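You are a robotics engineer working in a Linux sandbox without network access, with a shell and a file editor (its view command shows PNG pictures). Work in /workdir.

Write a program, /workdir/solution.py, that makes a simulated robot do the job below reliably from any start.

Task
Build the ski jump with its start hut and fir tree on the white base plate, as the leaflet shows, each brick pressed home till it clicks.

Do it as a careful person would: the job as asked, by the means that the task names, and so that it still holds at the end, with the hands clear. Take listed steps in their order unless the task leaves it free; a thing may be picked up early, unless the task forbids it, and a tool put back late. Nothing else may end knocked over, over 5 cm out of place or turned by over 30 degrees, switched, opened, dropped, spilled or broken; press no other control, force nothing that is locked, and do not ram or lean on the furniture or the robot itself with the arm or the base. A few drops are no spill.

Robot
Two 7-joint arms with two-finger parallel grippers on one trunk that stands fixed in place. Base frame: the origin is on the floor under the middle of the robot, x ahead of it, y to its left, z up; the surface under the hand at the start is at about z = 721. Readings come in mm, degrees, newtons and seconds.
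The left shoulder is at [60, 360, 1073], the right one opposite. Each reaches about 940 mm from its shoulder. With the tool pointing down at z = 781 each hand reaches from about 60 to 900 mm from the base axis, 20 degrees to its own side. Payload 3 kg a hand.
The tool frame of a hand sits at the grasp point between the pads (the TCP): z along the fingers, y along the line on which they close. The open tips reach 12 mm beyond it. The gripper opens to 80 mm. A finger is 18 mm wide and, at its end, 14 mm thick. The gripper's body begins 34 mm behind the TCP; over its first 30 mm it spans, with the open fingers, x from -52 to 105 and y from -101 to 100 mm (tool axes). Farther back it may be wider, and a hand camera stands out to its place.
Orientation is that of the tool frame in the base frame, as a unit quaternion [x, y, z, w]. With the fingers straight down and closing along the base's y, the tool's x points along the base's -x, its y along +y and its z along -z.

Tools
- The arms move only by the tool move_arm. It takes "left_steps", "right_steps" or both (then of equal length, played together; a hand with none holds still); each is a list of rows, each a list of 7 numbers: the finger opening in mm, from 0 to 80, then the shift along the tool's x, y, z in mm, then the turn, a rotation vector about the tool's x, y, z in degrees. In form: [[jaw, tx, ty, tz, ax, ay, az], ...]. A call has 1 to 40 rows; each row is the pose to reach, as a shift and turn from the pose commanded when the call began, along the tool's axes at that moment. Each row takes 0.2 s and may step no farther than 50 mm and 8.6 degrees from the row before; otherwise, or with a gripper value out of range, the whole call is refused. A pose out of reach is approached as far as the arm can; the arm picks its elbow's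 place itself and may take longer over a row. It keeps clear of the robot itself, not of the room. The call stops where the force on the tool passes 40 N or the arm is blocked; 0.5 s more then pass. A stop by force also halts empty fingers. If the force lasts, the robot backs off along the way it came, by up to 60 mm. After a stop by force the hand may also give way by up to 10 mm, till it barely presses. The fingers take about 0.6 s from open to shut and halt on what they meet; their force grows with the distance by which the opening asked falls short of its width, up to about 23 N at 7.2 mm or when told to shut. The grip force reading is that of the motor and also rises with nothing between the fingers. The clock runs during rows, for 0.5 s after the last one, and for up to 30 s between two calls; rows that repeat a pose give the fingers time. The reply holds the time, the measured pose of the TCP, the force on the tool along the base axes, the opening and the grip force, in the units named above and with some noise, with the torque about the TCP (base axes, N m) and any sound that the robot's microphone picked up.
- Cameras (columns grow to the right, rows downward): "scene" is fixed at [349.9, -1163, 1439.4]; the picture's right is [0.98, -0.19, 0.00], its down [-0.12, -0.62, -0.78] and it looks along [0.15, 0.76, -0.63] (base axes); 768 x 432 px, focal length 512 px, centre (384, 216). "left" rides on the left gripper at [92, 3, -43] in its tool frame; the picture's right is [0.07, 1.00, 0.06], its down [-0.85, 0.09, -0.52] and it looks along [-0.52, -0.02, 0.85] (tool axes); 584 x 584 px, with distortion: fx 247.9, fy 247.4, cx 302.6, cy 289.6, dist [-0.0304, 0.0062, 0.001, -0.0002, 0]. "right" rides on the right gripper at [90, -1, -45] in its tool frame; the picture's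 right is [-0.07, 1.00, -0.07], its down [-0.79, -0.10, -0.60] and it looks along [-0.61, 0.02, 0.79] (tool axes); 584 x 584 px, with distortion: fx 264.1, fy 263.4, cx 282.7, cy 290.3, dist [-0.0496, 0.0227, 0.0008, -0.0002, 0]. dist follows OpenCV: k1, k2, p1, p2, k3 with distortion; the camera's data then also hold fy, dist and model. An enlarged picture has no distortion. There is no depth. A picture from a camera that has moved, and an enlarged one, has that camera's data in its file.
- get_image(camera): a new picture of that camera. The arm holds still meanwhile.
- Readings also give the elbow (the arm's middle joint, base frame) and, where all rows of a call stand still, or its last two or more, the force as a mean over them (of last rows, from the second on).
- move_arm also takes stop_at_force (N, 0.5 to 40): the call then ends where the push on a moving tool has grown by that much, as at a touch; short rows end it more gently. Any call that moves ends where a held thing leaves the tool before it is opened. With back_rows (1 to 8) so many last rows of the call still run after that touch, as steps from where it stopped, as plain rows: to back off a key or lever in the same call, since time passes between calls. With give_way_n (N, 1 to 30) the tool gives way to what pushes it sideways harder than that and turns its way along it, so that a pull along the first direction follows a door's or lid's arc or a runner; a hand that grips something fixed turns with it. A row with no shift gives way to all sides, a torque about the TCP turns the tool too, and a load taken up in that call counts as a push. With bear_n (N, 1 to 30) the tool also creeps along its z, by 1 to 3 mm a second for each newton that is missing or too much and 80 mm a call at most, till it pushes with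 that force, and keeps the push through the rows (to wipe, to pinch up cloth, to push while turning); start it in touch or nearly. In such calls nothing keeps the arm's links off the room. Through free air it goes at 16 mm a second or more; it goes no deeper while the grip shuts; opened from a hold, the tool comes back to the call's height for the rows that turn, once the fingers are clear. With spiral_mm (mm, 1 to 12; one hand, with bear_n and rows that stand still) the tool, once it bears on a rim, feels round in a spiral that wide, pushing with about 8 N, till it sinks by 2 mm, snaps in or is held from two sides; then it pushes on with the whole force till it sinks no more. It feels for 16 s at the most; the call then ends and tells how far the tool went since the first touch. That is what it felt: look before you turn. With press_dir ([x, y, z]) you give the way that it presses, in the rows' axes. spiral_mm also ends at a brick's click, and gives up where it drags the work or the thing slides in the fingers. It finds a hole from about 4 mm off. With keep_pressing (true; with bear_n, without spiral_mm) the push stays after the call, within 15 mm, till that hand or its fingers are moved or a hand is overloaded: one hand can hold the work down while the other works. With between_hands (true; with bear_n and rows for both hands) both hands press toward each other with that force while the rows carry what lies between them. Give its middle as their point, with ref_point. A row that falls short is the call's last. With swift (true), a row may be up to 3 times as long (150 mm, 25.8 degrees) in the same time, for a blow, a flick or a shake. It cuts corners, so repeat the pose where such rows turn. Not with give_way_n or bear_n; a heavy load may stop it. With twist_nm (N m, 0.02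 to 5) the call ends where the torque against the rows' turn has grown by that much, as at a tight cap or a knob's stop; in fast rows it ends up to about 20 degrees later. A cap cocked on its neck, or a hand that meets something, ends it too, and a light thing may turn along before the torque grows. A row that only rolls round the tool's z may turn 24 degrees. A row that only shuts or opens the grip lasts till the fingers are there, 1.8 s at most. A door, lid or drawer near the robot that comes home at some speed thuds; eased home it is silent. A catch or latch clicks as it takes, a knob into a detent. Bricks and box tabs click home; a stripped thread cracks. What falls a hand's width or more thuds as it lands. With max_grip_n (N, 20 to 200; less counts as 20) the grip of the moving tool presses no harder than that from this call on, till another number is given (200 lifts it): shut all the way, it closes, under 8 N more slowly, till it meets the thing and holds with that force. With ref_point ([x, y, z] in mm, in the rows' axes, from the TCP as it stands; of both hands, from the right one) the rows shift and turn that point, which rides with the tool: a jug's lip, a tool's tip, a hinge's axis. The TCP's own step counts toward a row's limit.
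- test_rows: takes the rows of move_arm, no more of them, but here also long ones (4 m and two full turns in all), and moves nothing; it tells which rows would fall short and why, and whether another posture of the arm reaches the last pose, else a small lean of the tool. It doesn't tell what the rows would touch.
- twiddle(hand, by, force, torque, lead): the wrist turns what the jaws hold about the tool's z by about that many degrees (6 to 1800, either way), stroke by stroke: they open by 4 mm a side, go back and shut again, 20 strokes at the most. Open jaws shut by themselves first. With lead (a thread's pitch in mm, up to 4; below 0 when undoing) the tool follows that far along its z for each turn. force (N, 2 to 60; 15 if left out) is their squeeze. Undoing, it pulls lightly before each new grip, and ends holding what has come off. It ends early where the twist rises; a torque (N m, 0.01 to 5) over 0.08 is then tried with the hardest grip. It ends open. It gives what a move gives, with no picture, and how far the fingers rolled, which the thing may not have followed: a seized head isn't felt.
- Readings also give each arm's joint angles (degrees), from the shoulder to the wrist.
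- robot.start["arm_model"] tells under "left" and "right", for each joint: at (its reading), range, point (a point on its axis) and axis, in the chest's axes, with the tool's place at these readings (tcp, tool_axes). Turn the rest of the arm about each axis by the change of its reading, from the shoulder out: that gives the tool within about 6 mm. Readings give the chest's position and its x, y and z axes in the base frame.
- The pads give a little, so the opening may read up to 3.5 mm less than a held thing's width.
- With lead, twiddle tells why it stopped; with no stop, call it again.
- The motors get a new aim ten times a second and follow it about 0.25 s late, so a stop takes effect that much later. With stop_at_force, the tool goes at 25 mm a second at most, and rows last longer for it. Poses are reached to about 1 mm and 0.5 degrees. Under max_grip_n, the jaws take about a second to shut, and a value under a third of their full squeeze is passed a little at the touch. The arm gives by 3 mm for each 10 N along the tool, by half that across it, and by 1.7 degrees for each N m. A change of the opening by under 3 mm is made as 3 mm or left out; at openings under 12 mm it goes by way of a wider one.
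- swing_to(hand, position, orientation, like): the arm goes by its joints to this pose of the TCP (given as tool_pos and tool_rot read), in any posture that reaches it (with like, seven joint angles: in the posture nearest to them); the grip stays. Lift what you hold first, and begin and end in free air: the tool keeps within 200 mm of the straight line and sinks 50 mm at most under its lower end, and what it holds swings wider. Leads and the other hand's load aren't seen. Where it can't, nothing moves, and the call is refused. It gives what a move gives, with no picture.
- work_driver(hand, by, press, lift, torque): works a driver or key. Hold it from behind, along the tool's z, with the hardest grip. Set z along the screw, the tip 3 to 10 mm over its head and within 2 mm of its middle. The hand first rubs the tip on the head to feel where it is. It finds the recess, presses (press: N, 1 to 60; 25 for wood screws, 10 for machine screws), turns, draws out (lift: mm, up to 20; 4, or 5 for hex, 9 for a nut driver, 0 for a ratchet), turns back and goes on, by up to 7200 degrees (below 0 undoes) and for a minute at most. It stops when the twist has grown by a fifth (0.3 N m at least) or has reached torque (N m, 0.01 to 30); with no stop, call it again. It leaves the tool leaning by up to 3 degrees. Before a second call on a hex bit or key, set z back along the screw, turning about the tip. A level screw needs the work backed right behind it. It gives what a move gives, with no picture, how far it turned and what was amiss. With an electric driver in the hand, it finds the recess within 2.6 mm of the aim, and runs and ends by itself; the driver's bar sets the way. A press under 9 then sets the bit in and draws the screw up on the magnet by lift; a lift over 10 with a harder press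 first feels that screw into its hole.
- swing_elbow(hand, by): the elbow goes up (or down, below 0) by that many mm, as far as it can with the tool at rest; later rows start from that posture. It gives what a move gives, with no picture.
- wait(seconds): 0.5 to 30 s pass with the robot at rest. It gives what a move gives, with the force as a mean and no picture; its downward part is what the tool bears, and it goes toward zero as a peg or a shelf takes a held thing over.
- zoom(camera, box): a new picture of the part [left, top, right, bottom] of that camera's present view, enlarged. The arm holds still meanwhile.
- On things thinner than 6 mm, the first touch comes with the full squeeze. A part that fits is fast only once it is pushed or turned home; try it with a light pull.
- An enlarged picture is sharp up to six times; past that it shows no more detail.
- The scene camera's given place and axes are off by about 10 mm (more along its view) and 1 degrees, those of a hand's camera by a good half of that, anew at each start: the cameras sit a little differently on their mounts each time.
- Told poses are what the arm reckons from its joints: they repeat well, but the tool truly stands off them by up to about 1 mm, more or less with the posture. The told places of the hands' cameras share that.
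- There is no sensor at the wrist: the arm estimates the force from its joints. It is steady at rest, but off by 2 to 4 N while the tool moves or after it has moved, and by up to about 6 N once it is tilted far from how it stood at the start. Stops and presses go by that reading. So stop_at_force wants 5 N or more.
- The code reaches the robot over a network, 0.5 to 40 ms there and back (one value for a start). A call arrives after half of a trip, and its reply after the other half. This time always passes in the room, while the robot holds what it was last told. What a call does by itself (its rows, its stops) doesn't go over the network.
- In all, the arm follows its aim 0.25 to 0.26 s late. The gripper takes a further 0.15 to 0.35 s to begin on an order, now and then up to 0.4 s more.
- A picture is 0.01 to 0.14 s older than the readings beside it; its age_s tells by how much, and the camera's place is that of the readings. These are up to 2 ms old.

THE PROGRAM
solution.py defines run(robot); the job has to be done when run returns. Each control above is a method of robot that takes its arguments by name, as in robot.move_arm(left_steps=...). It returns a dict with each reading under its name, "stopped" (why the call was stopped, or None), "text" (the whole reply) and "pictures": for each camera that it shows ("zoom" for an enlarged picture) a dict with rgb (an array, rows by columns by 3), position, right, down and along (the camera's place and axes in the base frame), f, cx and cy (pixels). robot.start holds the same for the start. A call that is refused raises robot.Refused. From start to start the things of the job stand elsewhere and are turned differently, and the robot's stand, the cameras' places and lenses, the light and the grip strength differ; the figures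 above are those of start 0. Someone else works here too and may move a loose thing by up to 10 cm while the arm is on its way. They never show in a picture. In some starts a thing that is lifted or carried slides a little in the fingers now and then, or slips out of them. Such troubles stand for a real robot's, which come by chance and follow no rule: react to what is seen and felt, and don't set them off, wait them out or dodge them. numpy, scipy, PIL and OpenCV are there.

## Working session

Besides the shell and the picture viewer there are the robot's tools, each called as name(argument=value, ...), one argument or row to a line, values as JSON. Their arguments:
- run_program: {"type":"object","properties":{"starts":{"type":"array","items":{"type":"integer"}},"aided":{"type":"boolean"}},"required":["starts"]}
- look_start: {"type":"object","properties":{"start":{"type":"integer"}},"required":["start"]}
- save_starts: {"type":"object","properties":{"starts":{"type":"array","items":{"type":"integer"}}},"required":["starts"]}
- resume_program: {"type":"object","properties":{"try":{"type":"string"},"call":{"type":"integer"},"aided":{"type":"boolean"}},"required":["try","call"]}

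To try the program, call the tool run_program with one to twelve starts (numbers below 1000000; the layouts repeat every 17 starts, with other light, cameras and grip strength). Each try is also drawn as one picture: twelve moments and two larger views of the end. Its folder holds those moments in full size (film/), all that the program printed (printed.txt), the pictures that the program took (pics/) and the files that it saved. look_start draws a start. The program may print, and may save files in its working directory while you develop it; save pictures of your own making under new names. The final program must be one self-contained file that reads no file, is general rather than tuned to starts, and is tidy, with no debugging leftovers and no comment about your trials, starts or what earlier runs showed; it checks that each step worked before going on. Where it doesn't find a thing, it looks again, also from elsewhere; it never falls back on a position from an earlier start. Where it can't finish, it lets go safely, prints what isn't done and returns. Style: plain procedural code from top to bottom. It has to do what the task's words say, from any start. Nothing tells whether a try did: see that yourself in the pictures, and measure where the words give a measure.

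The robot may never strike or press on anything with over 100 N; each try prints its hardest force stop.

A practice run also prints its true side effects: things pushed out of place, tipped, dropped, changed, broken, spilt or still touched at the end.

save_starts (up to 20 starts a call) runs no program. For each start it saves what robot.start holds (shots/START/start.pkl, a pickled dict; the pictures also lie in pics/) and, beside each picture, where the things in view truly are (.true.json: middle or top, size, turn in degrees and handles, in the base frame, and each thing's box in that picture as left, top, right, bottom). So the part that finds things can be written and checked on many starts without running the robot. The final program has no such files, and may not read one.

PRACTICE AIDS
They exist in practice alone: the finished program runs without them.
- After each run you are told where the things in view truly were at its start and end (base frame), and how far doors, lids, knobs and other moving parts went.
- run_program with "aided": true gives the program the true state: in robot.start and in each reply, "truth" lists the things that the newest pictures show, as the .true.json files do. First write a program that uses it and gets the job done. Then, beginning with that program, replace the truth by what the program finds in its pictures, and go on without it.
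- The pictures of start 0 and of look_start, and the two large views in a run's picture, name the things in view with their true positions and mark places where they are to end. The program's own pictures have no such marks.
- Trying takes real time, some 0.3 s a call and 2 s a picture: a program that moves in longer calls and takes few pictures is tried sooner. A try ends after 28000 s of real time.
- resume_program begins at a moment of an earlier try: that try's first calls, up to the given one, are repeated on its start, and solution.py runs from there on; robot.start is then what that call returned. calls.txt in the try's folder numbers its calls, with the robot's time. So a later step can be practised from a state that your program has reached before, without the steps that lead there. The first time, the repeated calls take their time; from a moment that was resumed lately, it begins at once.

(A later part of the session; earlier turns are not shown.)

run_program(
  starts=[0,2,5,6],
  aided=true,
)

```text
start 0: the program ran to its end; ended at 411 s after 254 calls; force stops 0; side effects: none; picture: runs/021_start0/film.png
truly, at the start (base frame, mm): white base plate middle [567.0, -448.0, 727.0], turned 130.0 degrees; grey two-by-four brick middle [541.0, -629.0, 733.0], turned 136.0 degrees; grey two-by-two brick middle [401.0, -418.0, 733.0], turned 82.0 degrees; blue two-by-three sloped brick middle [388.0, -249.0, 733.0], turned -58.0 degrees; red two-by-four brick middle [648.0, -668.0, 733.0], turned -125.0 degrees; blue two-by-three sloped brick middle [702.0, -613.0, 733.0], turned 59.0 degrees; grey two-by-two brick middle [586.0, -704.0, 733.0], turned 142.0 degrees; blue two-by-three sloped brick middle [782.0, -771.0,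 733.0], turned -55.0 degrees; blue one-by-two building tile middle [349.0, -337.0, 724.0], turned -86.0 degrees; orange two-by-two sloped brick middle [519.0, -551.0, 733.0], turned 93.0 degrees; yellow three-by-four building plate middle [796.0, -636.0, 727.0], turned 25.0 degrees; red one-by-two window frame middle [641.0, -577.0, 743.0], turned -51.0 degrees; red one-by-two window frame middle [435.0, -138.0, 743.0], turned 139.0 degrees; black two-by-four building plate middle [282.0, -148.0, 727.0], turned -54.0 degrees; brown two-by-two brick middle [484.0, -265.0, 733.0], turned -61.0 degrees; red two-by-two sloped brick middle [527.0, -307.0, 733.0], turned 92.0 degrees
truly, at the end (base frame, mm): white base plate middle [567.0, -454.0, 727.0], turned 130.0 degrees; grey two-by-four brick middle [501.0, -426.0, 739.0], turned -50.0 degrees; grey two-by-two brick middle [532.0, -462.0, 739.0], turned -50.0 degrees; blue two-by-three sloped brick middle [558.0, -493.0, 739.0], turned -50.0 degrees; red two-by-four brick middle [501.0, -426.0, 759.0], turned 130.0 degrees; blue two-by-three sloped brick middle [537.0, -469.0, 759.0], turned -50.0 degrees; grey two-by-two brick middle [491.0, -414.0, 778.0], turned 40.0 degrees; blue two-by-three sloped brick middle [782.0, -771.0, 733.0], turned -55.0 degrees; blue one-by-two building tile middle [579.0, -518.0, 735.0], turned 40.0 degrees; orange two-by-two sloped brick middle [596.0, -647.0, 733.0], turned 90.0 degrees; yellow three-by-four building plate middle [796.0, -636.0, 727.0], turned 25.0 degrees; red one-by-two window frame middle [685.0, -637.0, 743.0], turned -60.0 degrees; red one-by-two window frame middle [435.0, -138.0, 743.0], turned 139.0 degrees; black two-by-four building plate middle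 [282.0, -148.0, 727.0], turned -54.0 degrees; brown two-by-two brick middle [484.0, -265.0, 733.0], turned -61.0 degrees; red two-by-two sloped brick middle [527.0, -307.0, 733.0], turned 92.0 degrees

start 2: the program ran to its end; ended at 948 s after 667 calls; force stops 0; side effects: none; picture: runs/021_start2/film.png
truly, at the start (base frame, mm): white base plate middle [615.0, -395.0, 726.0], turned 116.0 degrees; grey two-by-four brick middle [824.0, -725.0, 732.0], turned 92.0 degrees; grey two-by-two brick middle [555.0, -217.0, 732.0], turned 140.0 degrees; blue two-by-three sloped brick middle [429.0, -214.0, 732.0], turned -31.0 degrees; red two-by-four brick middle [325.0, -101.0, 732.0], turned -64.0 degrees; blue two-by-three sloped brick middle [485.0, -113.0, 732.0], turned 107.0 degrees; grey two-by-two brick middle [699.0, -666.0, 732.0], turned 119.0 degrees; blue two-by-three sloped brick middle [635.0, -710.0, 732.0], turned 126.0 degrees; blue one-by-two building tile middle [441.0, -131.0, 724.0], turned -40.0 degrees; orange two-by-two sloped brick middle [448.0, -389.0, 732.0], turned 141.0 degrees; yellow three-by-four building plate middle [732.0, -530.0, 726.0], turned -50.0 degrees; red one-by-two window frame middle [524.0, -519.0, 742.0], turned -40.0 degrees; red one-by-two window frame middle [397.0, -252.0, 742.0], turned 150.0 degrees; black two-by-four building plate middle [419.0, -43.0, 726.0], turned -55.0 degrees; brown two-by-two brick middle [492.0, -8.0, 732.0], turned -19.0 degrees; red two-by-two sloped brick middle [589.0, -634.0, 732.0], turned 127.0 degrees
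truly, at the end (base frame, mm):

start 5: the program ran to its end; ended at 1539 s after 776 calls; force stops 0; side effects: none; picture: runs/021_start5/film.png
truly, at the start (base frame, mm): white base plate middle [622.0, -431.0, 729.0], turned 121.0 degrees; grey two-by-four brick middle [750.0, -777.0, 736.0], turned -23.0 degrees; grey two-by-two brick middle [486.0, -231.0, 736.0], turned 116.0 degrees; blue two-by-three sloped brick middle [417.0, -62.0, 736.0], turned 102.0 degrees; red two-by-four brick middle [346.0, -141.0, 736.0], turned 138.0 degrees; blue two-by-three sloped brick middle [577.0, -613.0, 736.0], turned 114.0 degrees; grey two-by-two brick middle [538.0, -308.0, 736.0], turned 123.0 degrees; blue two-by-three sloped brick middle [393.0, -313.0, 736.0], turned 48.0 degrees; blue one-by-two building tile middle [343.0, -274.0, 727.0], turned -59.0 degrees; orange two-by-two sloped brick middle [711.0, -586.0, 736.0], turned 155.0 degrees; yellow three-by-four building plate middle [307.0, -192.0, 729.0], turned 129.0 degrees; red one-by-two window frame middle [535.0, -546.0, 745.0], turned -54.0 degrees; red one-by-two window frame middle [535.0, -83.0, 745.0], turned 105.0 degrees; black two-by-four building plate middle [737.0, -406.0, 729.0], turned 90.0 degrees; brown two-by-two brick middle [640.0, -595.0, 736.0], turned -50.0 degrees; red two-by-two sloped brick middle [638.0, -692.0, 736.0], turned 153.0 degrees
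truly, at the end (base frame, mm): white base plate middle [616.0, -429.0, 729.0], turned 121.0 degrees; grey two-by-two brick middle [581.0, -432.0, 742.0], turned -59.0 degrees; blue two-by-three sloped brick middle [601.0, -466.0, 742.0], turned -59.0 degrees; blue one-by-two building tile middle [617.0, -494.0, 734.0], turned -149.0 degrees; orange two-by-two sloped brick middle [630.0, -515.0, 742.0], turned 121.0 degrees; red one-by-two window frame middle [527.0, -389.0, 816.0], turned -59.0 degrees; black two-by-four building plate middle [629.0, -419.0, 750.0], turned 101.0 degrees; brown two-by-two brick middle [668.0, -454.0, 742.0], turned 121.0 degrees; red two-by-two sloped brick middle [638.0, -692.0, 736.0], turned 153.0 degrees; red two-by-two sloped brick middle [550.0, -229.0, 736.0], turned -103.0 degrees; green four-by-four building plate middle [818.0, -620.0, 729.0], turned -96.0 degrees; green two-by-two brick middle [728.0, -661.0, 736.0], turned 138.0 degrees; green round brick middle [436.0, -424.0, 736.0], turned 139.0 degrees

start 6: the program ran to its end; ended at 200 s after 117 calls; force stops 0; side effects: none; picture: runs/021_start6/film.png
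truly, at the start (base frame, mm): white base plate middle [563.0, -424.0, 729.0], turned 152.0 degrees; grey two-by-four brick middle [796.0, -765.0, 735.0], turned 153.0 degrees; grey two-by-two brick middle [561.0, -237.0, 735.0], turned 79.0 degrees; blue two-by-three sloped brick middle [399.0, -199.0, 735.0], turned 110.0 degrees; red two-by-four brick middle [501.0, -178.0, 735.0], turned -22.0 degrees; blue two-by-three sloped brick middle [687.0, -667.0, 735.0], turned 139.0 degrees; grey two-by-two brick middle [439.0, -280.0, 735.0], turned 114.0 degrees; blue two-by-three sloped brick middle [633.0, -622.0, 735.0], turned 176.0 degrees; blue one-by-two building tile middle [354.0, -213.0, 727.0], turned -65.0 degrees; orange two-by-two sloped brick middle [648.0, -715.0, 735.0], turned 125.0 degrees; yellow three-by-four building plate middle [803.0, -642.0, 729.0], turned 123.0 degrees; red one-by-two window frame middle [527.0, -579.0, 745.0], turned -61.0 degrees; red one-by-two window frame middle [450.0, -97.0, 745.0], turned 104.0 degrees; black two-by-four building plate middle [293.0, -181.0, 729.0], turned -49.0 degrees; brown two-by-two brick middle [361.0, -131.0, 735.0], turned -53.0 degrees; red two-by-two sloped brick middle [568.0, -634.0, 735.0], turned 136.0 degrees
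truly, at the end (base frame, mm): white base plate middle [562.0, -424.0, 729.0], turned 152.0 degrees; grey two-by-four brick middle [491.0, -422.0, 742.0], turned -28.0 degrees; grey two-by-two brick middle [561.0, -237.0, 735.0], turned 79.0 degrees; blue two-by-three sloped brick middle [399.0, -199.0, 735.0], turned 110.0 degrees; red two-by-four brick middle [501.0, -178.0, 735.0], turned -22.0 degrees; blue two-by-three sloped brick middle [687.0, -667.0, 735.0], turned 139.0 degrees; grey two-by-two brick middle [566.0, -470.0, 742.0], turned 65.0 degrees; blue two-by-three sloped brick middle [633.0, -622.0, 735.0], turned 176.0 degrees; blue one-by-two building tile middle [354.0, -213.0, 727.0], turned -65.0 degrees; orange two-by-two sloped brick middle [648.0, -715.0, 735.0], turned 125.0 degrees; yellow three-by-four building plate middle [803.0, -642.0, 729.0], turned 123.0 degrees; red one-by-two window frame middle [527.0, -579.0, 745.0], turned -61.0 degrees; red one-by-two window frame middle [450.0, -97.0, 745.0], turned 104.0 degrees; black two-by-four building plate middle [293.0, -181.0, 729.0], turned -49.0 degrees; brown two-by-two brick middle [361.0, -131.0, 735.0], turned -53.0 degrees; red two-by-two sloped brick middle [568.0, -634.0, 735.0], turned 136.0 degrees
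```

```bash
cd /workdir; cat > dev/ev <<'EOF'
#!/usr/bin/env python
import re,sys,glob
for d in sorted(sum([glob.glob(f'/workdir/runs/{a}*') for a in sys.argv[1:]],[])):
    t=open(d+'/printed.txt').read(); print('==',d.split('/')[-1])
    t=re.sub(r' +',' ',t).replace('[ ','[').replace('. ',' ').replace('.]',']').replace(' ]',']')
    head,*steps=t.split('\nSTEP ')
    for k,s in enumerate([head]+steps):
        ev=[]
        for l in s.split('\n')[1:]:
            l=l.strip(); w=l.split(' ')[0]
            if k==0 and w not in('missing','STOP','The','Traceback','File','Not') and 'Error' not in l: continue
            if w=='search': ev.append('srch')
            elif w=='STOP': ev.append('STOP '+l.split()[1]+(' limit' if 'limit' in l else ' touch' if 'asked' in l else ' slip' if 'left the' in l else l[10:70])+' r'+''.join(re.findall(r'row (\d+)',l)))
            elif w=='put': ev.append('put '+l.split(' up ')[1].split(' ')[0])
            elif w=='INJECT': ev.append('INJ')
            elif w in('hint','fallen'):
                b=re.findall(r'\[([^\]]*)\]',l); ev.append(f"{w} {b[0]} u{b[1].split()[-1]} {l.split(']')[-1].strip()}")
            elif w=='refound':
                b=[float(x) for x in re.findall(r'\[([^\]]*)\]',l)[0].split()]
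                if max(map(abs,b))>3 or float(l.split()[-1])<.6: ev.append(l)
            elif w in('gone','new','LOST','missing','Not','The','Traceback','File','no','A','swing','CHECK') or 'Error' in l: ev.append(l[:60])
        n=s.count(' dab '); m=s.count(' seated ')
        if n>1: ev.append(f'dabs {n}')
        if m>1: ev.append(f'seated {m}')
        if ev and ev!=['put 1.0']: print(f'{k-1} '+(' '.join(re.findall(r"'([^']*)'",s.split('\n')[0])[1:])+' '+s.split('\n')[0].split()[-1].split('.')[0] if k else ''),'|'.join(ev)[:700])
EOF
dev/ev 021
```

```text
== 021_start0
-1  missing [] 19 66.7
0 2x4 brick 66 seated 2
2 2x4 brick 135 dabs 2
3 2x3 slope 164 dabs 3
4 2x2 brick 193 dabs 3
6 tile 247 LOST 261.8 ('tile', array([582.1, -520.3, 771.8])) True 0.0|STOP 261.8 slip r21|srch|hint 572 -516 751 u0.94 0.77 23 15|hint 520 -456 787 u-0.92 0.51 13 4|hint 558 -493 753 u0.89 0.5 6 1|fallen 580 -517 738 u0.82 0.47 5|srch|hint 570 -515 747 u0.98 0.8 25 13|fallen 580 -517 735 u0.99 0.77 29|put 1.0|put 1.0|Not built in: blue tile, blue 2x3 slope, yellow 3x4 plate, o
== 021_start2
-1  missing [] 19 62.8
0 2x4 brick 62 put 1.0|gone 2x4 brick [506.55 -429.69]|new 2x4 brick [510 -428 92] 0.86 0 0.05 []
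4 2x2 brick 204 INJ|srch|hint 467 -301 735 u-1 0.86 78 9|fallen 467 -301 735 u-1 0.88 88|put -0.14|srch|srch|hint 566 -446 747 u0.4 0.7 49 4|hint 678 -449 736 u0.92 0.47 12 2|hint 597 -488 740 u0.98 0.46 11 1|srch|srch|hint 671 -681 740 u0.02 0.97 39 2|fallen 671 -682 737 u-0.01 0.74 49|put 0.97
5 2x3 slope 413 gone 2x3 slope [485.44 -113.69]|srch|new 2x3 slope [526 -189 105] 0.92 -132 0.69 []
6 tile 454 INJ|srch|hint 599 -464 736 u-1 0.88 60 11|fallen 600 -464 734 u-1 0.79 49|put -0.26|no put down {'T': array([[0.57, -0.5 , 0.65, 698.04],|put -0.26|srch|hint 707 -673 733 u0.46 0.97 28 3|fallen 706 -672 729 u-0 0.75 27|put 0.92|srch|new tile [656 -675 150] 0.91 -136 0.71 []|LOST 644.1 ('tile', array([612.3, -462.2, 750.2])) True 0.0|STOP 644.1 slip r8|srch|gone window [523.68 -519.71]|hint 603 -461 738 u-1 0.84 55 18|fallen 604 -462 735 u-1 0.79 48|put -0.25|refound [-7.23 3.98 0 0 0 -0.55] 0.71|srch|hint 713 -669 732 u0.5 0.96 28 5|fallen 711 -667 729 u-0 0.79 30|put 0.97|put 1.0|gone tile [506.75 -483.06]|new tile [503 -477 30] 0.89 -134 0.89 []|put 1.0|put 1.0|Not built in: blue tile, blu
== 021_start5
-1  missing [] 19 58.9
0 2x4 brick 58 put 1.0|dabs 2
2 2x4 brick 146 INJ|srch|hint 562 -392 763 u1 0.81 131 40|fallen 563 -392 762 u1 0.78 129
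5 2x3 slope 276 INJ|srch|hint 518 -502 743 u-0.02 0.79 55 15|fallen 520 -503 739 u-0 0.71 47|put 0.87|srch|new 2x3 slope [442 -276 -158] 0.83 -132 0.77 []
6 tile 380 INJ|srch|new tile [414 -392 57] 0.83 -137 0.82 []|fallen 414 -393 727 u-1 0.76 50|put -0.25|srch|hint 457 -337 738 u0.11 0.91 26 5|fallen 460 -336 731 u-0 0.81 35|put 0.94|srch|new tile [455 -330 28] 0.91 -139 0.83 []|seated 2
7 2x3 slope 552 INJ|srch|new 2x3 slope [579 -535 45] 0.61 -133 0.8 []|fallen 580 -533 736 u0.99 0.69 52|put 1.0
8 3x4 plate 650 INJ|srch|new 3x4 plate [348 -264 80] 0.82 44 0.78 []
11 window 743 INJ|srch|hint 504 -174 733 u0 0.94 51 13|fallen 504 -174 731 u0.01 0.78 56|put 0.98
12 2x2 brick 830 INJ|srch|hint 664 -489 743 u1 0.8 72 16|fallen 663 -489 743 u1 0.66 50
13 2x4 plate 895 INJ|srch|hint 655 -430 771 u0.48 0.88 115 25|hint 598 -391 823 u0.48 0.85 108 24|hint 608 -421 778 u0.48 0.75 84 19|srch|hint 528 -418 759 u0.4 0.77 80 23|hint 491 -390 800 u0.4 0.72 77 17|hint 505 -397 779 u0.4 0.68 67 13|srch|hint 824 -399 753 u-0.9 0.75 69 10|hint 831 -426 764 u-0.87 0.65 67 8|hint 858 -445 835 u-0.14 0.56 50 6|srch|hint 581 -505 754 u0.46 0.72 91 28|hint 538 -434 774 u0.48 0.68 79 20|hint 547 -420 747 u0.48 0.63 64 16|srch|hint 670 -136 750 u-0.81 0.61 42 3|hint 690 -179 780 u-0.9 0.61 31 2|hint 678 -164 762 u-0.81 0.56 31 1|srch|srch|hint 503 -400 770 u0.49 0.64 12 1|srch|srch|hint 834 -464 772 u0.49 0.81 20 1|srch|srch|hint 288 197 739 u0.5 0.48 7 4|srch|hint 170 -172 
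== 021_start6
-1  missing [] 19 80.7
1 2x2 brick 131 INJ|srch|hint 568 -466 744 u-1 0.72 68 19|fallen 567 -466 749 u-1 0.78 69|no put down {'cost': inf}|no put down {'cost': inf}|no put down {'cost': inf}|no put down {'cost': inf}|no put down {'cost': inf}|no put down {'cost': inf}|no put down {'cost': inf}|no put down {'cost': inf}|no put down {'cost': inf}|no put down {'cost': inf}|no put down {'cost': inf}|no put down {'cost': inf}|no put down {'cost': inf}|no put down {'cost': inf}|STOP 195.3 touch r9|Not built in: grey 2x2 brick, red 2x4 brick, blue 2x3 slope,
```

```bash
cd /workdir && wc -l src/*.py && cat src/p1.py src/p2.py
```

```text
  223 src/p1.py
  242 src/p2.py
  196 src/p3.py
  279 src/p4.py
  237 src/p5.py
  209 src/p6.py
 1386 total
"""Builds the ski jump, its start hut and the fir tree on the white base plate.

The right arm does the work. Its camera is calibrated on the plate's studs, and every
piece is found, followed in the fingers and checked by fitting its edges to pictures.
Lengths are in mm, angles in degrees, and poses are 4 x 4 matrices in the base frame.
"""
from itertools import islice, product

import cv2
import numpy as np
from numpy.linalg import inv, norm
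from scipy import ndimage
from scipy.optimize import least_squares, linear_sum_assignment
from scipy.spatial import cKDTree
from scipy.spatial.transform import Rotation

PITCH, TALL, FLAT = 16.0, 19.2, 6.4
STUD_H, STUD_R, HOLE_R, LIP, WALL, GAP, BEVEL = 4.1, 4.6, 2.92, 6.9, 2.9, 0.15, 0.13
TIP, ROUGH_TABLE = 12.1, 721.0
SHOULDER = np.array([60.0, -360.0, 1073.0])
X, Y, Z = np.eye(3)
UPRIGHT, ANY = (0, 1, 5), (0, 1, 2, 3, 4, 5)

# Studs along x and y, height, form and the least turn that looks the same. Slopes fall toward +x.
KINDS = {
    "2x4 brick": (4, 2, TALL, "box", 180),
    "2x2 brick": (2, 2, TALL, "box", 90),
    "round brick": (2, 2, TALL, "round", 90),
    "2x3 slope": (3, 2, TALL, "slope", 360),
    "2x2 slope": (2, 2, TALL, "slope", 360),
    "window": (2, 1, 2 * TALL, "box", 180),
    "tile": (2, 1, FLAT, "tile", 180),
    "2x4 plate": (4, 2, FLAT, "box", 180),
    "3x4 plate": (4, 3, FLAT, "box", 180),
    "4x4 plate": (4, 4, FLAT, "box", 90),
}
HUES = {"red": -3, "brown": 18, "orange": 22, "yellow": 45, "green": 130, "blue": 222}

# The leaflet's order: colour, kind, middle (in studs from the plate's left and front edge),
# height over the plate (in plates) and turn.
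STEPS = [
    ("grey", "2x4 brick", 2, 2, 0, 0),
    ("grey", "2x2 brick", 5, 2, 0, 0),
    ("red", "2x4 brick", 2, 2, 3, 0),
    ("blue", "2x3 slope", 7.5, 2, 0, 0),
    ("grey", "2x2 brick", 1, 2, 6, 0),
    ("blue", "2x3 slope", 5.5, 2, 3, 0),
    ("blue", "tile", 9.5, 2, 0, 90),
    ("blue", "2x3 slope", 3.5, 2, 6, 0),
    ("yellow", "3x4 plate", 1.5, 2, 9, 90),
    ("orange", "2x2 slope", 11, 2, 0, 180),
    ("red", "window", 1, 3.5, 10, 0),
    ("red", "window", 1, 0.5, 10, 0),
    ("brown", "2x2 brick", 9, 6, 0, 0),
    ("black", "2x4 plate", 1, 2, 16, 90),
    ("red", "2x2 slope", 1, 3, 17, 90),
    ("red", "2x2 slope", 1, 1, 17, -90),
    ("green", "4x4 plate", 9, 6, 3, 0),
    ("green", "2x2 brick", 9, 6, 4, 0),
    ("green", "round brick", 9, 6, 7, 0),
]


# ---------------------------------------------------------------- geometry

def unit(v):
    return v / np.maximum(norm(v, axis=-1, keepdims=True), 1e-9)


def wrap(angle, period=360):
    return (angle + period / 2) % period - period / 2


def pose(position, rotation):
    T = np.eye(4)
    T[:3, :3], T[:3, 3] = rotation, position
    return T


def motion(v):
    return pose(v[:3], Rotation.from_rotvec(v[3:], degrees=True).as_matrix())


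def vec(T):
    return np.r_[T[:3, 3], Rotation.from_matrix(T[:3, :3]).as_rotvec(degrees=True)]


def level(x=0.0, y=0.0, z=0.0, yaw=0.0):
    return motion([x, y, z, 0, 0, yaw])


def raised(T, by):
    return level(z=by) @ T


def nudged(T, v):
    """T shifted along, and turned in place about, the base axes."""
    return pose(T[:3, 3] + v[:3], motion(v)[:3, :3] @ T[:3, :3])


def apart(T, other):
    """About how far the corners of a piece move from one pose to the other."""
    return norm(vec(inv(T) @ other) * [1, 1, 1, 0.3, 0.3, 0.3])


def heading(v):
    return np.degrees(np.arctan2(v[1], v[0]))


def apply(T, points):
    return np.asarray(points, float) @ T[:3, :3].T + T[:3, 3]


def circle(n):
    angle = 2 * np.pi * np.arange(n) / n
    return np.c_[np.cos(angle), np.sin(angle), np.zeros(n)]


def prism(corners, axis, low, high, step=1.5):
    """Edge samples (point, tangent, both face normals) and face planes of a convex prism."""
    corners = np.array(corners, float)
    following = np.roll(corners, -1, 0)
    normals = unit(np.cross(following - corners, axis))
    normals *= np.sign(((corners - corners.mean(0)) * normals).sum(1))[:, None]
    edges, planes = [], [np.r_[axis, high], np.r_[-axis, -low]]
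    lo, hi = axis * low, axis * high
    for a, b, normal, before in zip(corners, following, normals, np.roll(normals, 1, 0)):
        planes.append(np.r_[normal, normal @ a])
        for p, q, other in ((a + lo, b + lo, -axis), (a + hi, b + hi, axis), (a + lo, a + hi, before)):
            n = max(1, round(norm(q - p) / step))
            points = p + np.outer((np.arange(n) + 0.5) / n, q - p)
            edges.append(np.c_[points, np.tile(np.r_[unit(q - p), normal, other], (n, 1))])
    return np.vstack(edges), np.array(planes)


def box(low, high):
    return np.r_[np.c_[np.eye(3), high], -np.c_[np.eye(3), low]]


def make_shape(nx, ny, height, form, period, radii=(STUD_R, HOLE_R), step=1.5):
    """A piece with its origin in the middle of its underside."""
    a, b = nx * PITCH / 2 - GAP, ny * PITCH / 2 - GAP
    if form == "round":
        edges, body = prism(a * circle(48), Z, 0, height)
    else:
        front = [[a, 0, LIP], [PITCH - a - GAP, 0, height]] if form == "slope" else [[a, 0, height]]
        edges, body = prism([[-a, 0, 0], [a, 0, 0], *front, [-a, 0, height]], Y, -b, b, step)
    edges[:, :3] -= BEVEL * (edges[:, 6:9] + edges[:, 9:]) * (1 - (edges[:, 6:9] * edges[:, 9:]).sum(1))[:, None]
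    rows = {"slope": 1, "tile": 0}.get(form, nx)
    studs = np.array([[PITCH * (i - (nx - 1) / 2), PITCH * (j - (ny - 1) / 2), height + STUD_H]
                      for i in range(rows) for j in range(ny)])
    ring = circle(12)
    rims = [np.c_[stud + radius * ring, np.cross(Z, ring), np.tile(Z, (12, 1)), np.zeros((12, 3))]
            for radius in radii for stud in studs]
    hollow = edges[edges[:, [8, 11]].min(1) < -0.9]
    hollow[:, :3], hollow[:, 6:] = hollow[:, :3] * [1 - WALL / a, 1 - WALL / b, 0] + 0.08 * Z, np.r_[-Z, 0 * Z]
    solids = [body]
    if rows:
        solids.append(box(studs.min(0) - [STUD_R, STUD_R, STUD_H], studs.max(0) + [STUD_R, STUD_R, 0]))
    return dict(edges=np.vstack([edges, hollow, *rims]), solids=solids, studs=studs, form=form, period=period,
                size=np.array([2 * a, 2 * b, height]))


SHAPES = {kind: make_shape(*numbers) for kind, numbers in KINDS.items()}
SHAPES["base plate"] = make_shape(12, 8, FLAT, "box", 180, [HOLE_R], 3)


def solids_of(parts):
    """The face planes of all convex solids in a list of (shape, pose)."""
    solids = []
    for shape, T in parts:
        for planes in shape["solids"]:
            normals = planes[:, :3] @ T[:3, :3].T
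            solids.append(np.c_[normals, planes[:, 3] + normals @ T[:3, 3]])
    return solids


def pierce(planes, start, ray):
    """How far along their rays lines enter and leave a convex solid."""
    rate = ray @ planes[:, :3].T
    rate = np.where(abs(rate) < 1e-9, 1e-9, rate)
    far = (planes[:, 3] - start @ planes[:, :3].T) / rate
    return np.where(rate < 0, far, -np.inf).max(-1), np.where(rate > 0, far, np.inf).min(-1)


def in_sight(points, eye, parts):
    free, ray = np.ones(len(points), bool), unit(eye - points)
    for planes in solids_of(parts):
        enter, leave = pierce(planes, points, ray)
        free &= leave < np.maximum(enter, 0) + 0.3
    return free


def depth_in(points, parts):
    """How deep each point lies in the parts; below 0 outside them."""
    return np.max([(planes[:, 3] - points @ planes[:, :3].T).min(1) for planes in solids_of(parts)], axis=0)


def seen_edges(parts, eye, screens=()):
    """Points and tangents of the outlines and creases that can be seen from the eye."""
    found = []
    for shape, T in parts:
        edges = shape["edges"]
        ray = apply(inv(T), eye) - edges[:, :3]
        one, other = (ray * edges[:, 6:9]).sum(1) > 0, (ray * edges[:, 9:]).sum(1) > 0
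        sharp = (edges[:, 6:9] * edges[:, 9:]).sum(1) < 0.9
        edges = edges[(one ^ other) | (one & other & sharp)]
        found.append(np.c_[apply(T, edges[:, :3]), edges[:, 3:6] @ T[:3, :3].T])
    found = np.vstack(found)
    return found[in_sight(found[:, :3], eye, [*parts, *screens])]


def skyline(points, parts, margin):
    """The height of the parts at each point's place, with the parts widened by the margin."""
    top, foot = np.full(len(points), -np.inf), points * [1, 1, 0]
    for shape, T in parts:
        near = np.flatnonzero(norm(foot[:, :2] - T[:2, 3], axis=1) < norm(shape["size"]) + 2 * abs(margin))
        for planes in solids_of([(shape, T)]):
            planes[:, 3] += margin * norm(planes[:, :2], axis=1)
            enter, leave = pierce(planes, foot[near], Z)
            top[near] = np.maximum(top[near], np.where(leave > enter, leave, -np.inf))
    return top


# ---------------------------------------------------------------- pictures

def told_camera(picture):
    axes = np.c_[picture["right"], picture["down"], picture["along"]]
    return pose(picture["position"], Rotation.from_matrix(axes).as_matrix())


def make_view(picture):
    tones = cv2.GaussianBlur(16 * np.sqrt(picture["rgb"].astype(np.float32) + 10), (0, 0), 0.9)
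    return dict(picture, tones=tones, told=told_camera(picture), cam=told_camera(picture), screens=[])


def pixels(view, points):
    local = apply(inv(view["cam"]), points)
    return view["f"] * local[..., :2] / np.maximum(local[..., 2:], 1e-3) + [view["cx"] - 0.5, view["cy"] - 0.5]


def framed(view, uv):
    return ((uv > 4) & (uv < np.array(view["rgb"].shape[1::-1]) - 5)).all(-1)


def sample(image, uv):
    uv = np.clip(uv, -1, 2000).astype(np.float32)
    return cv2.remap(image, uv[..., 0], uv[..., 1], cv2.INTER_LINEAR, borderMode=cv2.BORDER_REPLICATE)


def square(centre, half, step):
    """A level grid of points round the centre."""
    x, y = np.meshgrid(np.arange(-half, half, step), np.arange(-half, half, step))
    return np.dstack([x, y, 0 * x]) + centre


def match_edges(view, edges, T, reach):
    """For each model edge sample, the best picture edge across it within reach."""
    points = apply(T, edges[:, :3])
    uv = pixels(view, points)
    along = unit(pixels(view, apply(T, edges[:, :3] + 0.1 * edges[:, 3:])) - uv)
    across = np.c_[along[:, 1], -along[:, 0]]
    scale = view["f"] / np.maximum(apply(inv(view["cam"]), points)[:, 2], 30)
    span = np.clip(reach * scale, 1.5, 60)[:, None]
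    steps = np.arange(-np.ceil(span.max()) - 2, np.ceil(span.max()) + 3)
    line = uv[:, None] + steps[None, :, None] * across[:, None]
    profile = sum(sample(view["tones"], line + k * along[:, None]) for k in (-1.5, 0, 1.5)) / 3
    slope = norm(profile[:, 2:] - profile[:, :-2], axis=2) / 2
    a, b, c = slope[:, :-2], slope[:, 1:-1], slope[:, 2:]
    offset = steps[2:-2] + np.clip(0.5 * (a - c) / np.minimum(a - 2 * b + c, -1e-6), -1, 1)
    b = np.where((b >= a) & (b > c) & (abs(offset) <= span), b, 0)
    best = np.arange(len(uv)), (b / (b + 15) * np.exp(-(offset / span) ** 2)).argmax(1)
    return uv + offset[best][:, None] * across, across / scale[:, None], b[best] ** 2 / (b[best] ** 2 + 16)


def misfit(views, edges, matches, T):
    return np.concatenate([((pixels(view, apply(T, seen[:, :3])) - at) * across).sum(1)
                           for view, seen, (at, across, _) in zip(views, edges, matches)])


def fit(views, parts, T, free, reaches=(3, 2, 1.2, 0.8, 0.5, 0.5), screens=(), trust=0):
    """Moves a body till its edges lie on those in the views; the given pose counts as `trust` edge samples.

    Returns its pose, the share of its edges in sight that agree, and how many are in sight.
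    """
    edges = []
    for view in views:
        hiding = [(shape, inv(T) @ at) for shape, at in [*screens, *view["screens"]]]
        seen = seen_edges(parts, apply(inv(T), view["cam"][:3, 3]), hiding)
        edges.append(seen[framed(view, pixels(view, apply(T, seen[:, :3])))])
    views, edges = [view for view, seen in zip(views, edges) if len(seen) > 15], [e for e in edges if len(e) > 15]
    if not views:
        return T, 0.0, 0
    axes, drift = np.eye(6)[list(free)], np.zeros(len(free))
    for reach in reaches:
        matches = [match_edges(view, seen, T, reach) for view, seen in zip(views, edges)]
        strength = np.concatenate([match[2] for match in matches])
        pixel = norm(np.vstack([match[1] for match in matches]), axis=1)
        error = misfit(views, edges, matches, T)
        slopes = np.array([misfit(views, edges, matches, nudged(T, 0.01 * axis)) - error for axis in axes]).T / 0.01
        change = np.zeros(len(axes))
        for _ in range(6):
            weight = strength / (1 + ((error + slopes @ change) / np.maximum(0.35 * reach, 0.6 * pixel)) ** 2) ** 2
            weighted = slopes.T * weight
            change = -np.linalg.solve(weighted @ slopes + (trust + 0.05) * np.eye(len(axes)), weighted @ error + trust * drift)
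        T, drift = nudged(T, change @ axes), drift + change
    agree = strength * np.exp(-(misfit(views, edges, matches, T) / np.maximum(0.3, pixel)) ** 2)
    return T, float(agree.mean()), len(agree)


def alone(kind):
    return [(SHAPES[kind], np.eye(4))]


def find_lattice(view, centre):
    """The pose of the bare base plate from its grid of hollow studs, or None. Needs no exact height."""
    grid = square(centre, 220, 0.6)
    uv = pixels(view, grid)
    grey = sample(view["rgb"], uv).min(2).astype(np.float32)
    around = cv2.GaussianBlur(cv2.morphologyEx(grey, cv2.MORPH_CLOSE, np.ones((15, 15))), (0, 0), 2)
    dark = cv2.GaussianBlur(grey, (0, 0), 5) - cv2.GaussianBlur(grey, (0, 0), 2.5)
    inside = ndimage.binary_erosion(framed(view, uv), iterations=6)
    holes = grid[(dark == ndimage.maximum_filter(dark, 25)) & (dark > 2) & (around > 90) & inside]
    flat = holes[:, 0] + 1j * holes[:, 1]
    pairs = cKDTree(holes).query_pairs(19, output_type="ndarray")
    links = flat[pairs[:, 0]] - flat[pairs[:, 1]]
    links = links[abs(links) > 13]
    if len(links) < 60:
        return None
    votes = abs((links[:, None] / links) ** 4 - 1) < 0.3
    pitch = np.mean(links[votes[votes.sum(1).argmax()]] ** 4) ** 0.25
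    steps = (flat - flat[:, None]) / pitch
    near = (abs(steps) < 3.2) & (abs(steps - np.round(steps)) < 0.2)
    seed = near.sum(1).argmax()
    good, cells = near[seed], np.round(np.c_[steps[seed].real, steps[seed].imag])
    for radius in (5, 8, 14):
        warp = cv2.findHomography(holes[good, :2], cells[good])[0] if good.sum() > 12 else None
        if warp is None:
            return None
        exact = cv2.perspectiveTransform(holes[None, :, :2], warp)[0]
        cells = np.round(exact)
        good = (norm(exact - cells, axis=1) < 0.15) & (norm(cells, axis=1) < radius)
    windows = [turned - [i + 5.5, j + 3.5] for turned in (cells, cells[:, ::-1] * [1, -1])
               for i in range(-11, 1) for j in range(-7, 1)]
    cells = max(windows, key=lambda c: (good & (abs(c) < [6, 4]).all(1)).sum())
    good &= (abs(cells) < [6, 4]).all(1)
    if good.sum() < 65 or (np.ptp(cells[good], axis=0) < [11, 7]).any():
        return None
    rays = apply(inv(view["cam"]), holes[good])
    _, turn, shift = cv2.solvePnP(np.c_[cells[good] * PITCH, np.zeros(good.sum())],
                                  np.ascontiguousarray(rays[:, :2] / rays[:, 2:]), np.eye(3), None)
    T = view["cam"] @ pose(shift[:, 0], cv2.Rodrigues(turn)[0]) @ level(z=-FLAT - STUD_H)
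    T, score, _ = max((fit([view], alone("base plate"), T @ level(z=rise), ANY, (2, 1.2, 0.8, 0.5, 0.5))
                       for rise in (0, 2)), key=lambda result: result[1])
    return T if score > 0.4 else None


def edge_field(view, grid):
    """The picture's edges laid onto a level grid: strength 0 to 1, at twice the angle of their normal."""
    uv = pixels(view, grid)
    tones = sample(view["tones"], uv)
    field = ((cv2.Sobel(tones, cv2.CV_32F, 1, 0) + 1j * cv2.Sobel(tones, cv2.CV_32F, 0, 1)) ** 2).sum(2) / 64
    return field / (abs(field) + 50) * framed(view, uv)


def propose(view, centre, half, stances, least=0.35, count=8):
    """Likely poses near the centre for each (kind, way to lie), by sliding its top edges over the picture."""
    step = 1.25
    pad = int(max(norm(SHAPES[kind]["size"]) for kind, _ in stances) / 2 / step) + 4
    grid = square(centre, half + pad * step, step)
    n = len(grid) - 2 * pad
    fields, maps, proposals = {}, {}, []
    for kind, stance in stances:
        shape = SHAPES[kind]
        edges = seen_edges([(shape, stance)], 1e4 * Z)
        edges = edges[abs(edges[:, 5]) < 0.75]
        edges = edges[np.linspace(0, len(edges) - 1, int(4 * np.sqrt(len(edges)))).astype(int)]
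        layers = np.round(edges[:, 2] * 3 / FLAT).astype(int)
        best, best_yaw = np.zeros((n, n), np.int16), np.zeros((n, n))
        for yaw in np.arange(0, shape["period"] if abs(stance[2, 2]) > 0.99 else 360, 260 / norm(shape["size"][:2])):
            turn = level(yaw=yaw)
            cells = np.round(apply(turn, edges[:, :3])[:, :2] / step).astype(int) + pad
            slants = np.round(heading(apply(turn, edges[:, 3:]).T) / 15).astype(int) % 12
            total = np.zeros((n, n), np.int16)
            for (i, j), layer, slant in zip(cells.tolist(), layers.tolist(), slants.tolist()):
                if layer not in fields:
                    fields[layer] = edge_field(view, grid + Z * layer * FLAT / 3)
                if (layer, slant) not in maps:
                    maps[layer, slant] = (-100 * fields[layer] * np.exp(-1j * np.pi * slant / 6)).real.astype(np.int16)
                total += maps[layer, slant][j:j + n, i:i + n]
            best_yaw[total > best] = yaw
            best = np.maximum(best, total)
        for _ in range(count):
            j, i = np.unravel_index(best.argmax(), best.shape)
            merit = best[j, i] / (100 * len(edges))
            if merit < least:
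                break
            proposals.append(dict(kind=kind, T=level(*grid[j + pad, i + pad], best_yaw[j, i]) @ stance,
                                  weight=merit * np.sqrt(len(edges))))
            best[max(j - 6, 0):j + 7, max(i - 6, 0):i + 7] = 0
    return ranked(proposals)


def ranked(pieces):
    return sorted(pieces, key=lambda piece: -piece["weight"])


def parts_of(pieces):
    return [(SHAPES[piece["kind"]], piece["T"]) for piece in pieces]


def shell(piece, grow):
    """Points on the piece's edges, moved outward by so much."""
    shape = SHAPES[piece["kind"]]
    return apply(piece["T"], shape["edges"][::2, :3] * (1 + [2, 2, 0] / shape["size"] * grow))


def middle_of(piece):
    return apply(piece["T"], SHAPES[piece["kind"]]["size"] * Z / 2)


def on_show(view, piece, others):
    """Whether the piece lies well inside the picture, and little of it is hidden."""
    free = in_sight(shell(piece, -2), view["cam"][:3, 3], parts_of(others) + view["screens"])
    return framed(view, pixels(view, shell(piece, 5))).all() and free.mean() > 0.75


def overlap(piece, other):
    return any((skyline(shell(a, -1), parts_of([b]), -1) > a["T"][2, 3] + 2).mean() > 0.05
               for a, b in ((piece, other), (other, piece)))


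def tint_of(view, piece):
    """The piece's hue and saturation, as the angle and length of a complex number."""
    rgb = np.median(sample(view["rgb"], pixels(view, shell(piece, -2))[None]), axis=1)
    hue, saturation, value = cv2.cvtColor(rgb[None].astype(np.float32) / 255, cv2.COLOR_RGB2HSV)[0, 0]
    return saturation * value / max(value, 0.25) * np.exp(1j * np.radians(hue))


def colour_gap(tint, colour):
    """How badly a tint suits a colour; glare pales a colour, but leaves its hue."""
    if colour not in HUES:
        return abs(tint)
    along = tint * np.exp(-1j * np.radians(HUES[colour]))
    return abs(along - max(along.real, 0.4))


def detect(view, centre, half, wanted):
    """Upright pieces of the wanted (colour, kind); of rival readings, that which explains most edges counts."""
    found, pieces = [], []
    for guess in propose(view, centre, half, [(kind, np.eye(4)) for kind in {kind for _, kind in wanted}]):
        kind = guess["kind"]
        T, score, n = fit([view], alone(kind), guess["T"], UPRIGHT, (2, 1.2, 0.8, 0.6))
        share = n / len(seen_edges([(SHAPES[kind], T)], view["cam"][:3, 3]))
        if score > 0.52 and share > 0.4:
            weight = share * len(seen_edges(alone(kind), 1e4 * Z)) * (score - 0.4)
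            found.append(dict(kind=kind, T=T, score=score, weight=weight))
    for piece in ranked(found):
        piece["tint"] = tint_of(view, piece)
        gap = min(colour_gap(piece["tint"], colour) for colour, kind in wanted if kind == piece["kind"])
        allowed = min(0.25 if piece["kind"] == "tile" else 0.5, 1.5 * piece["score"] - 0.72)
        if gap < allowed and not any(overlap(piece, other) for other in pieces):
            pieces.append(piece)
    return [piece for k, piece in enumerate(pieces) if on_show(view, piece, pieces[:k])]
```

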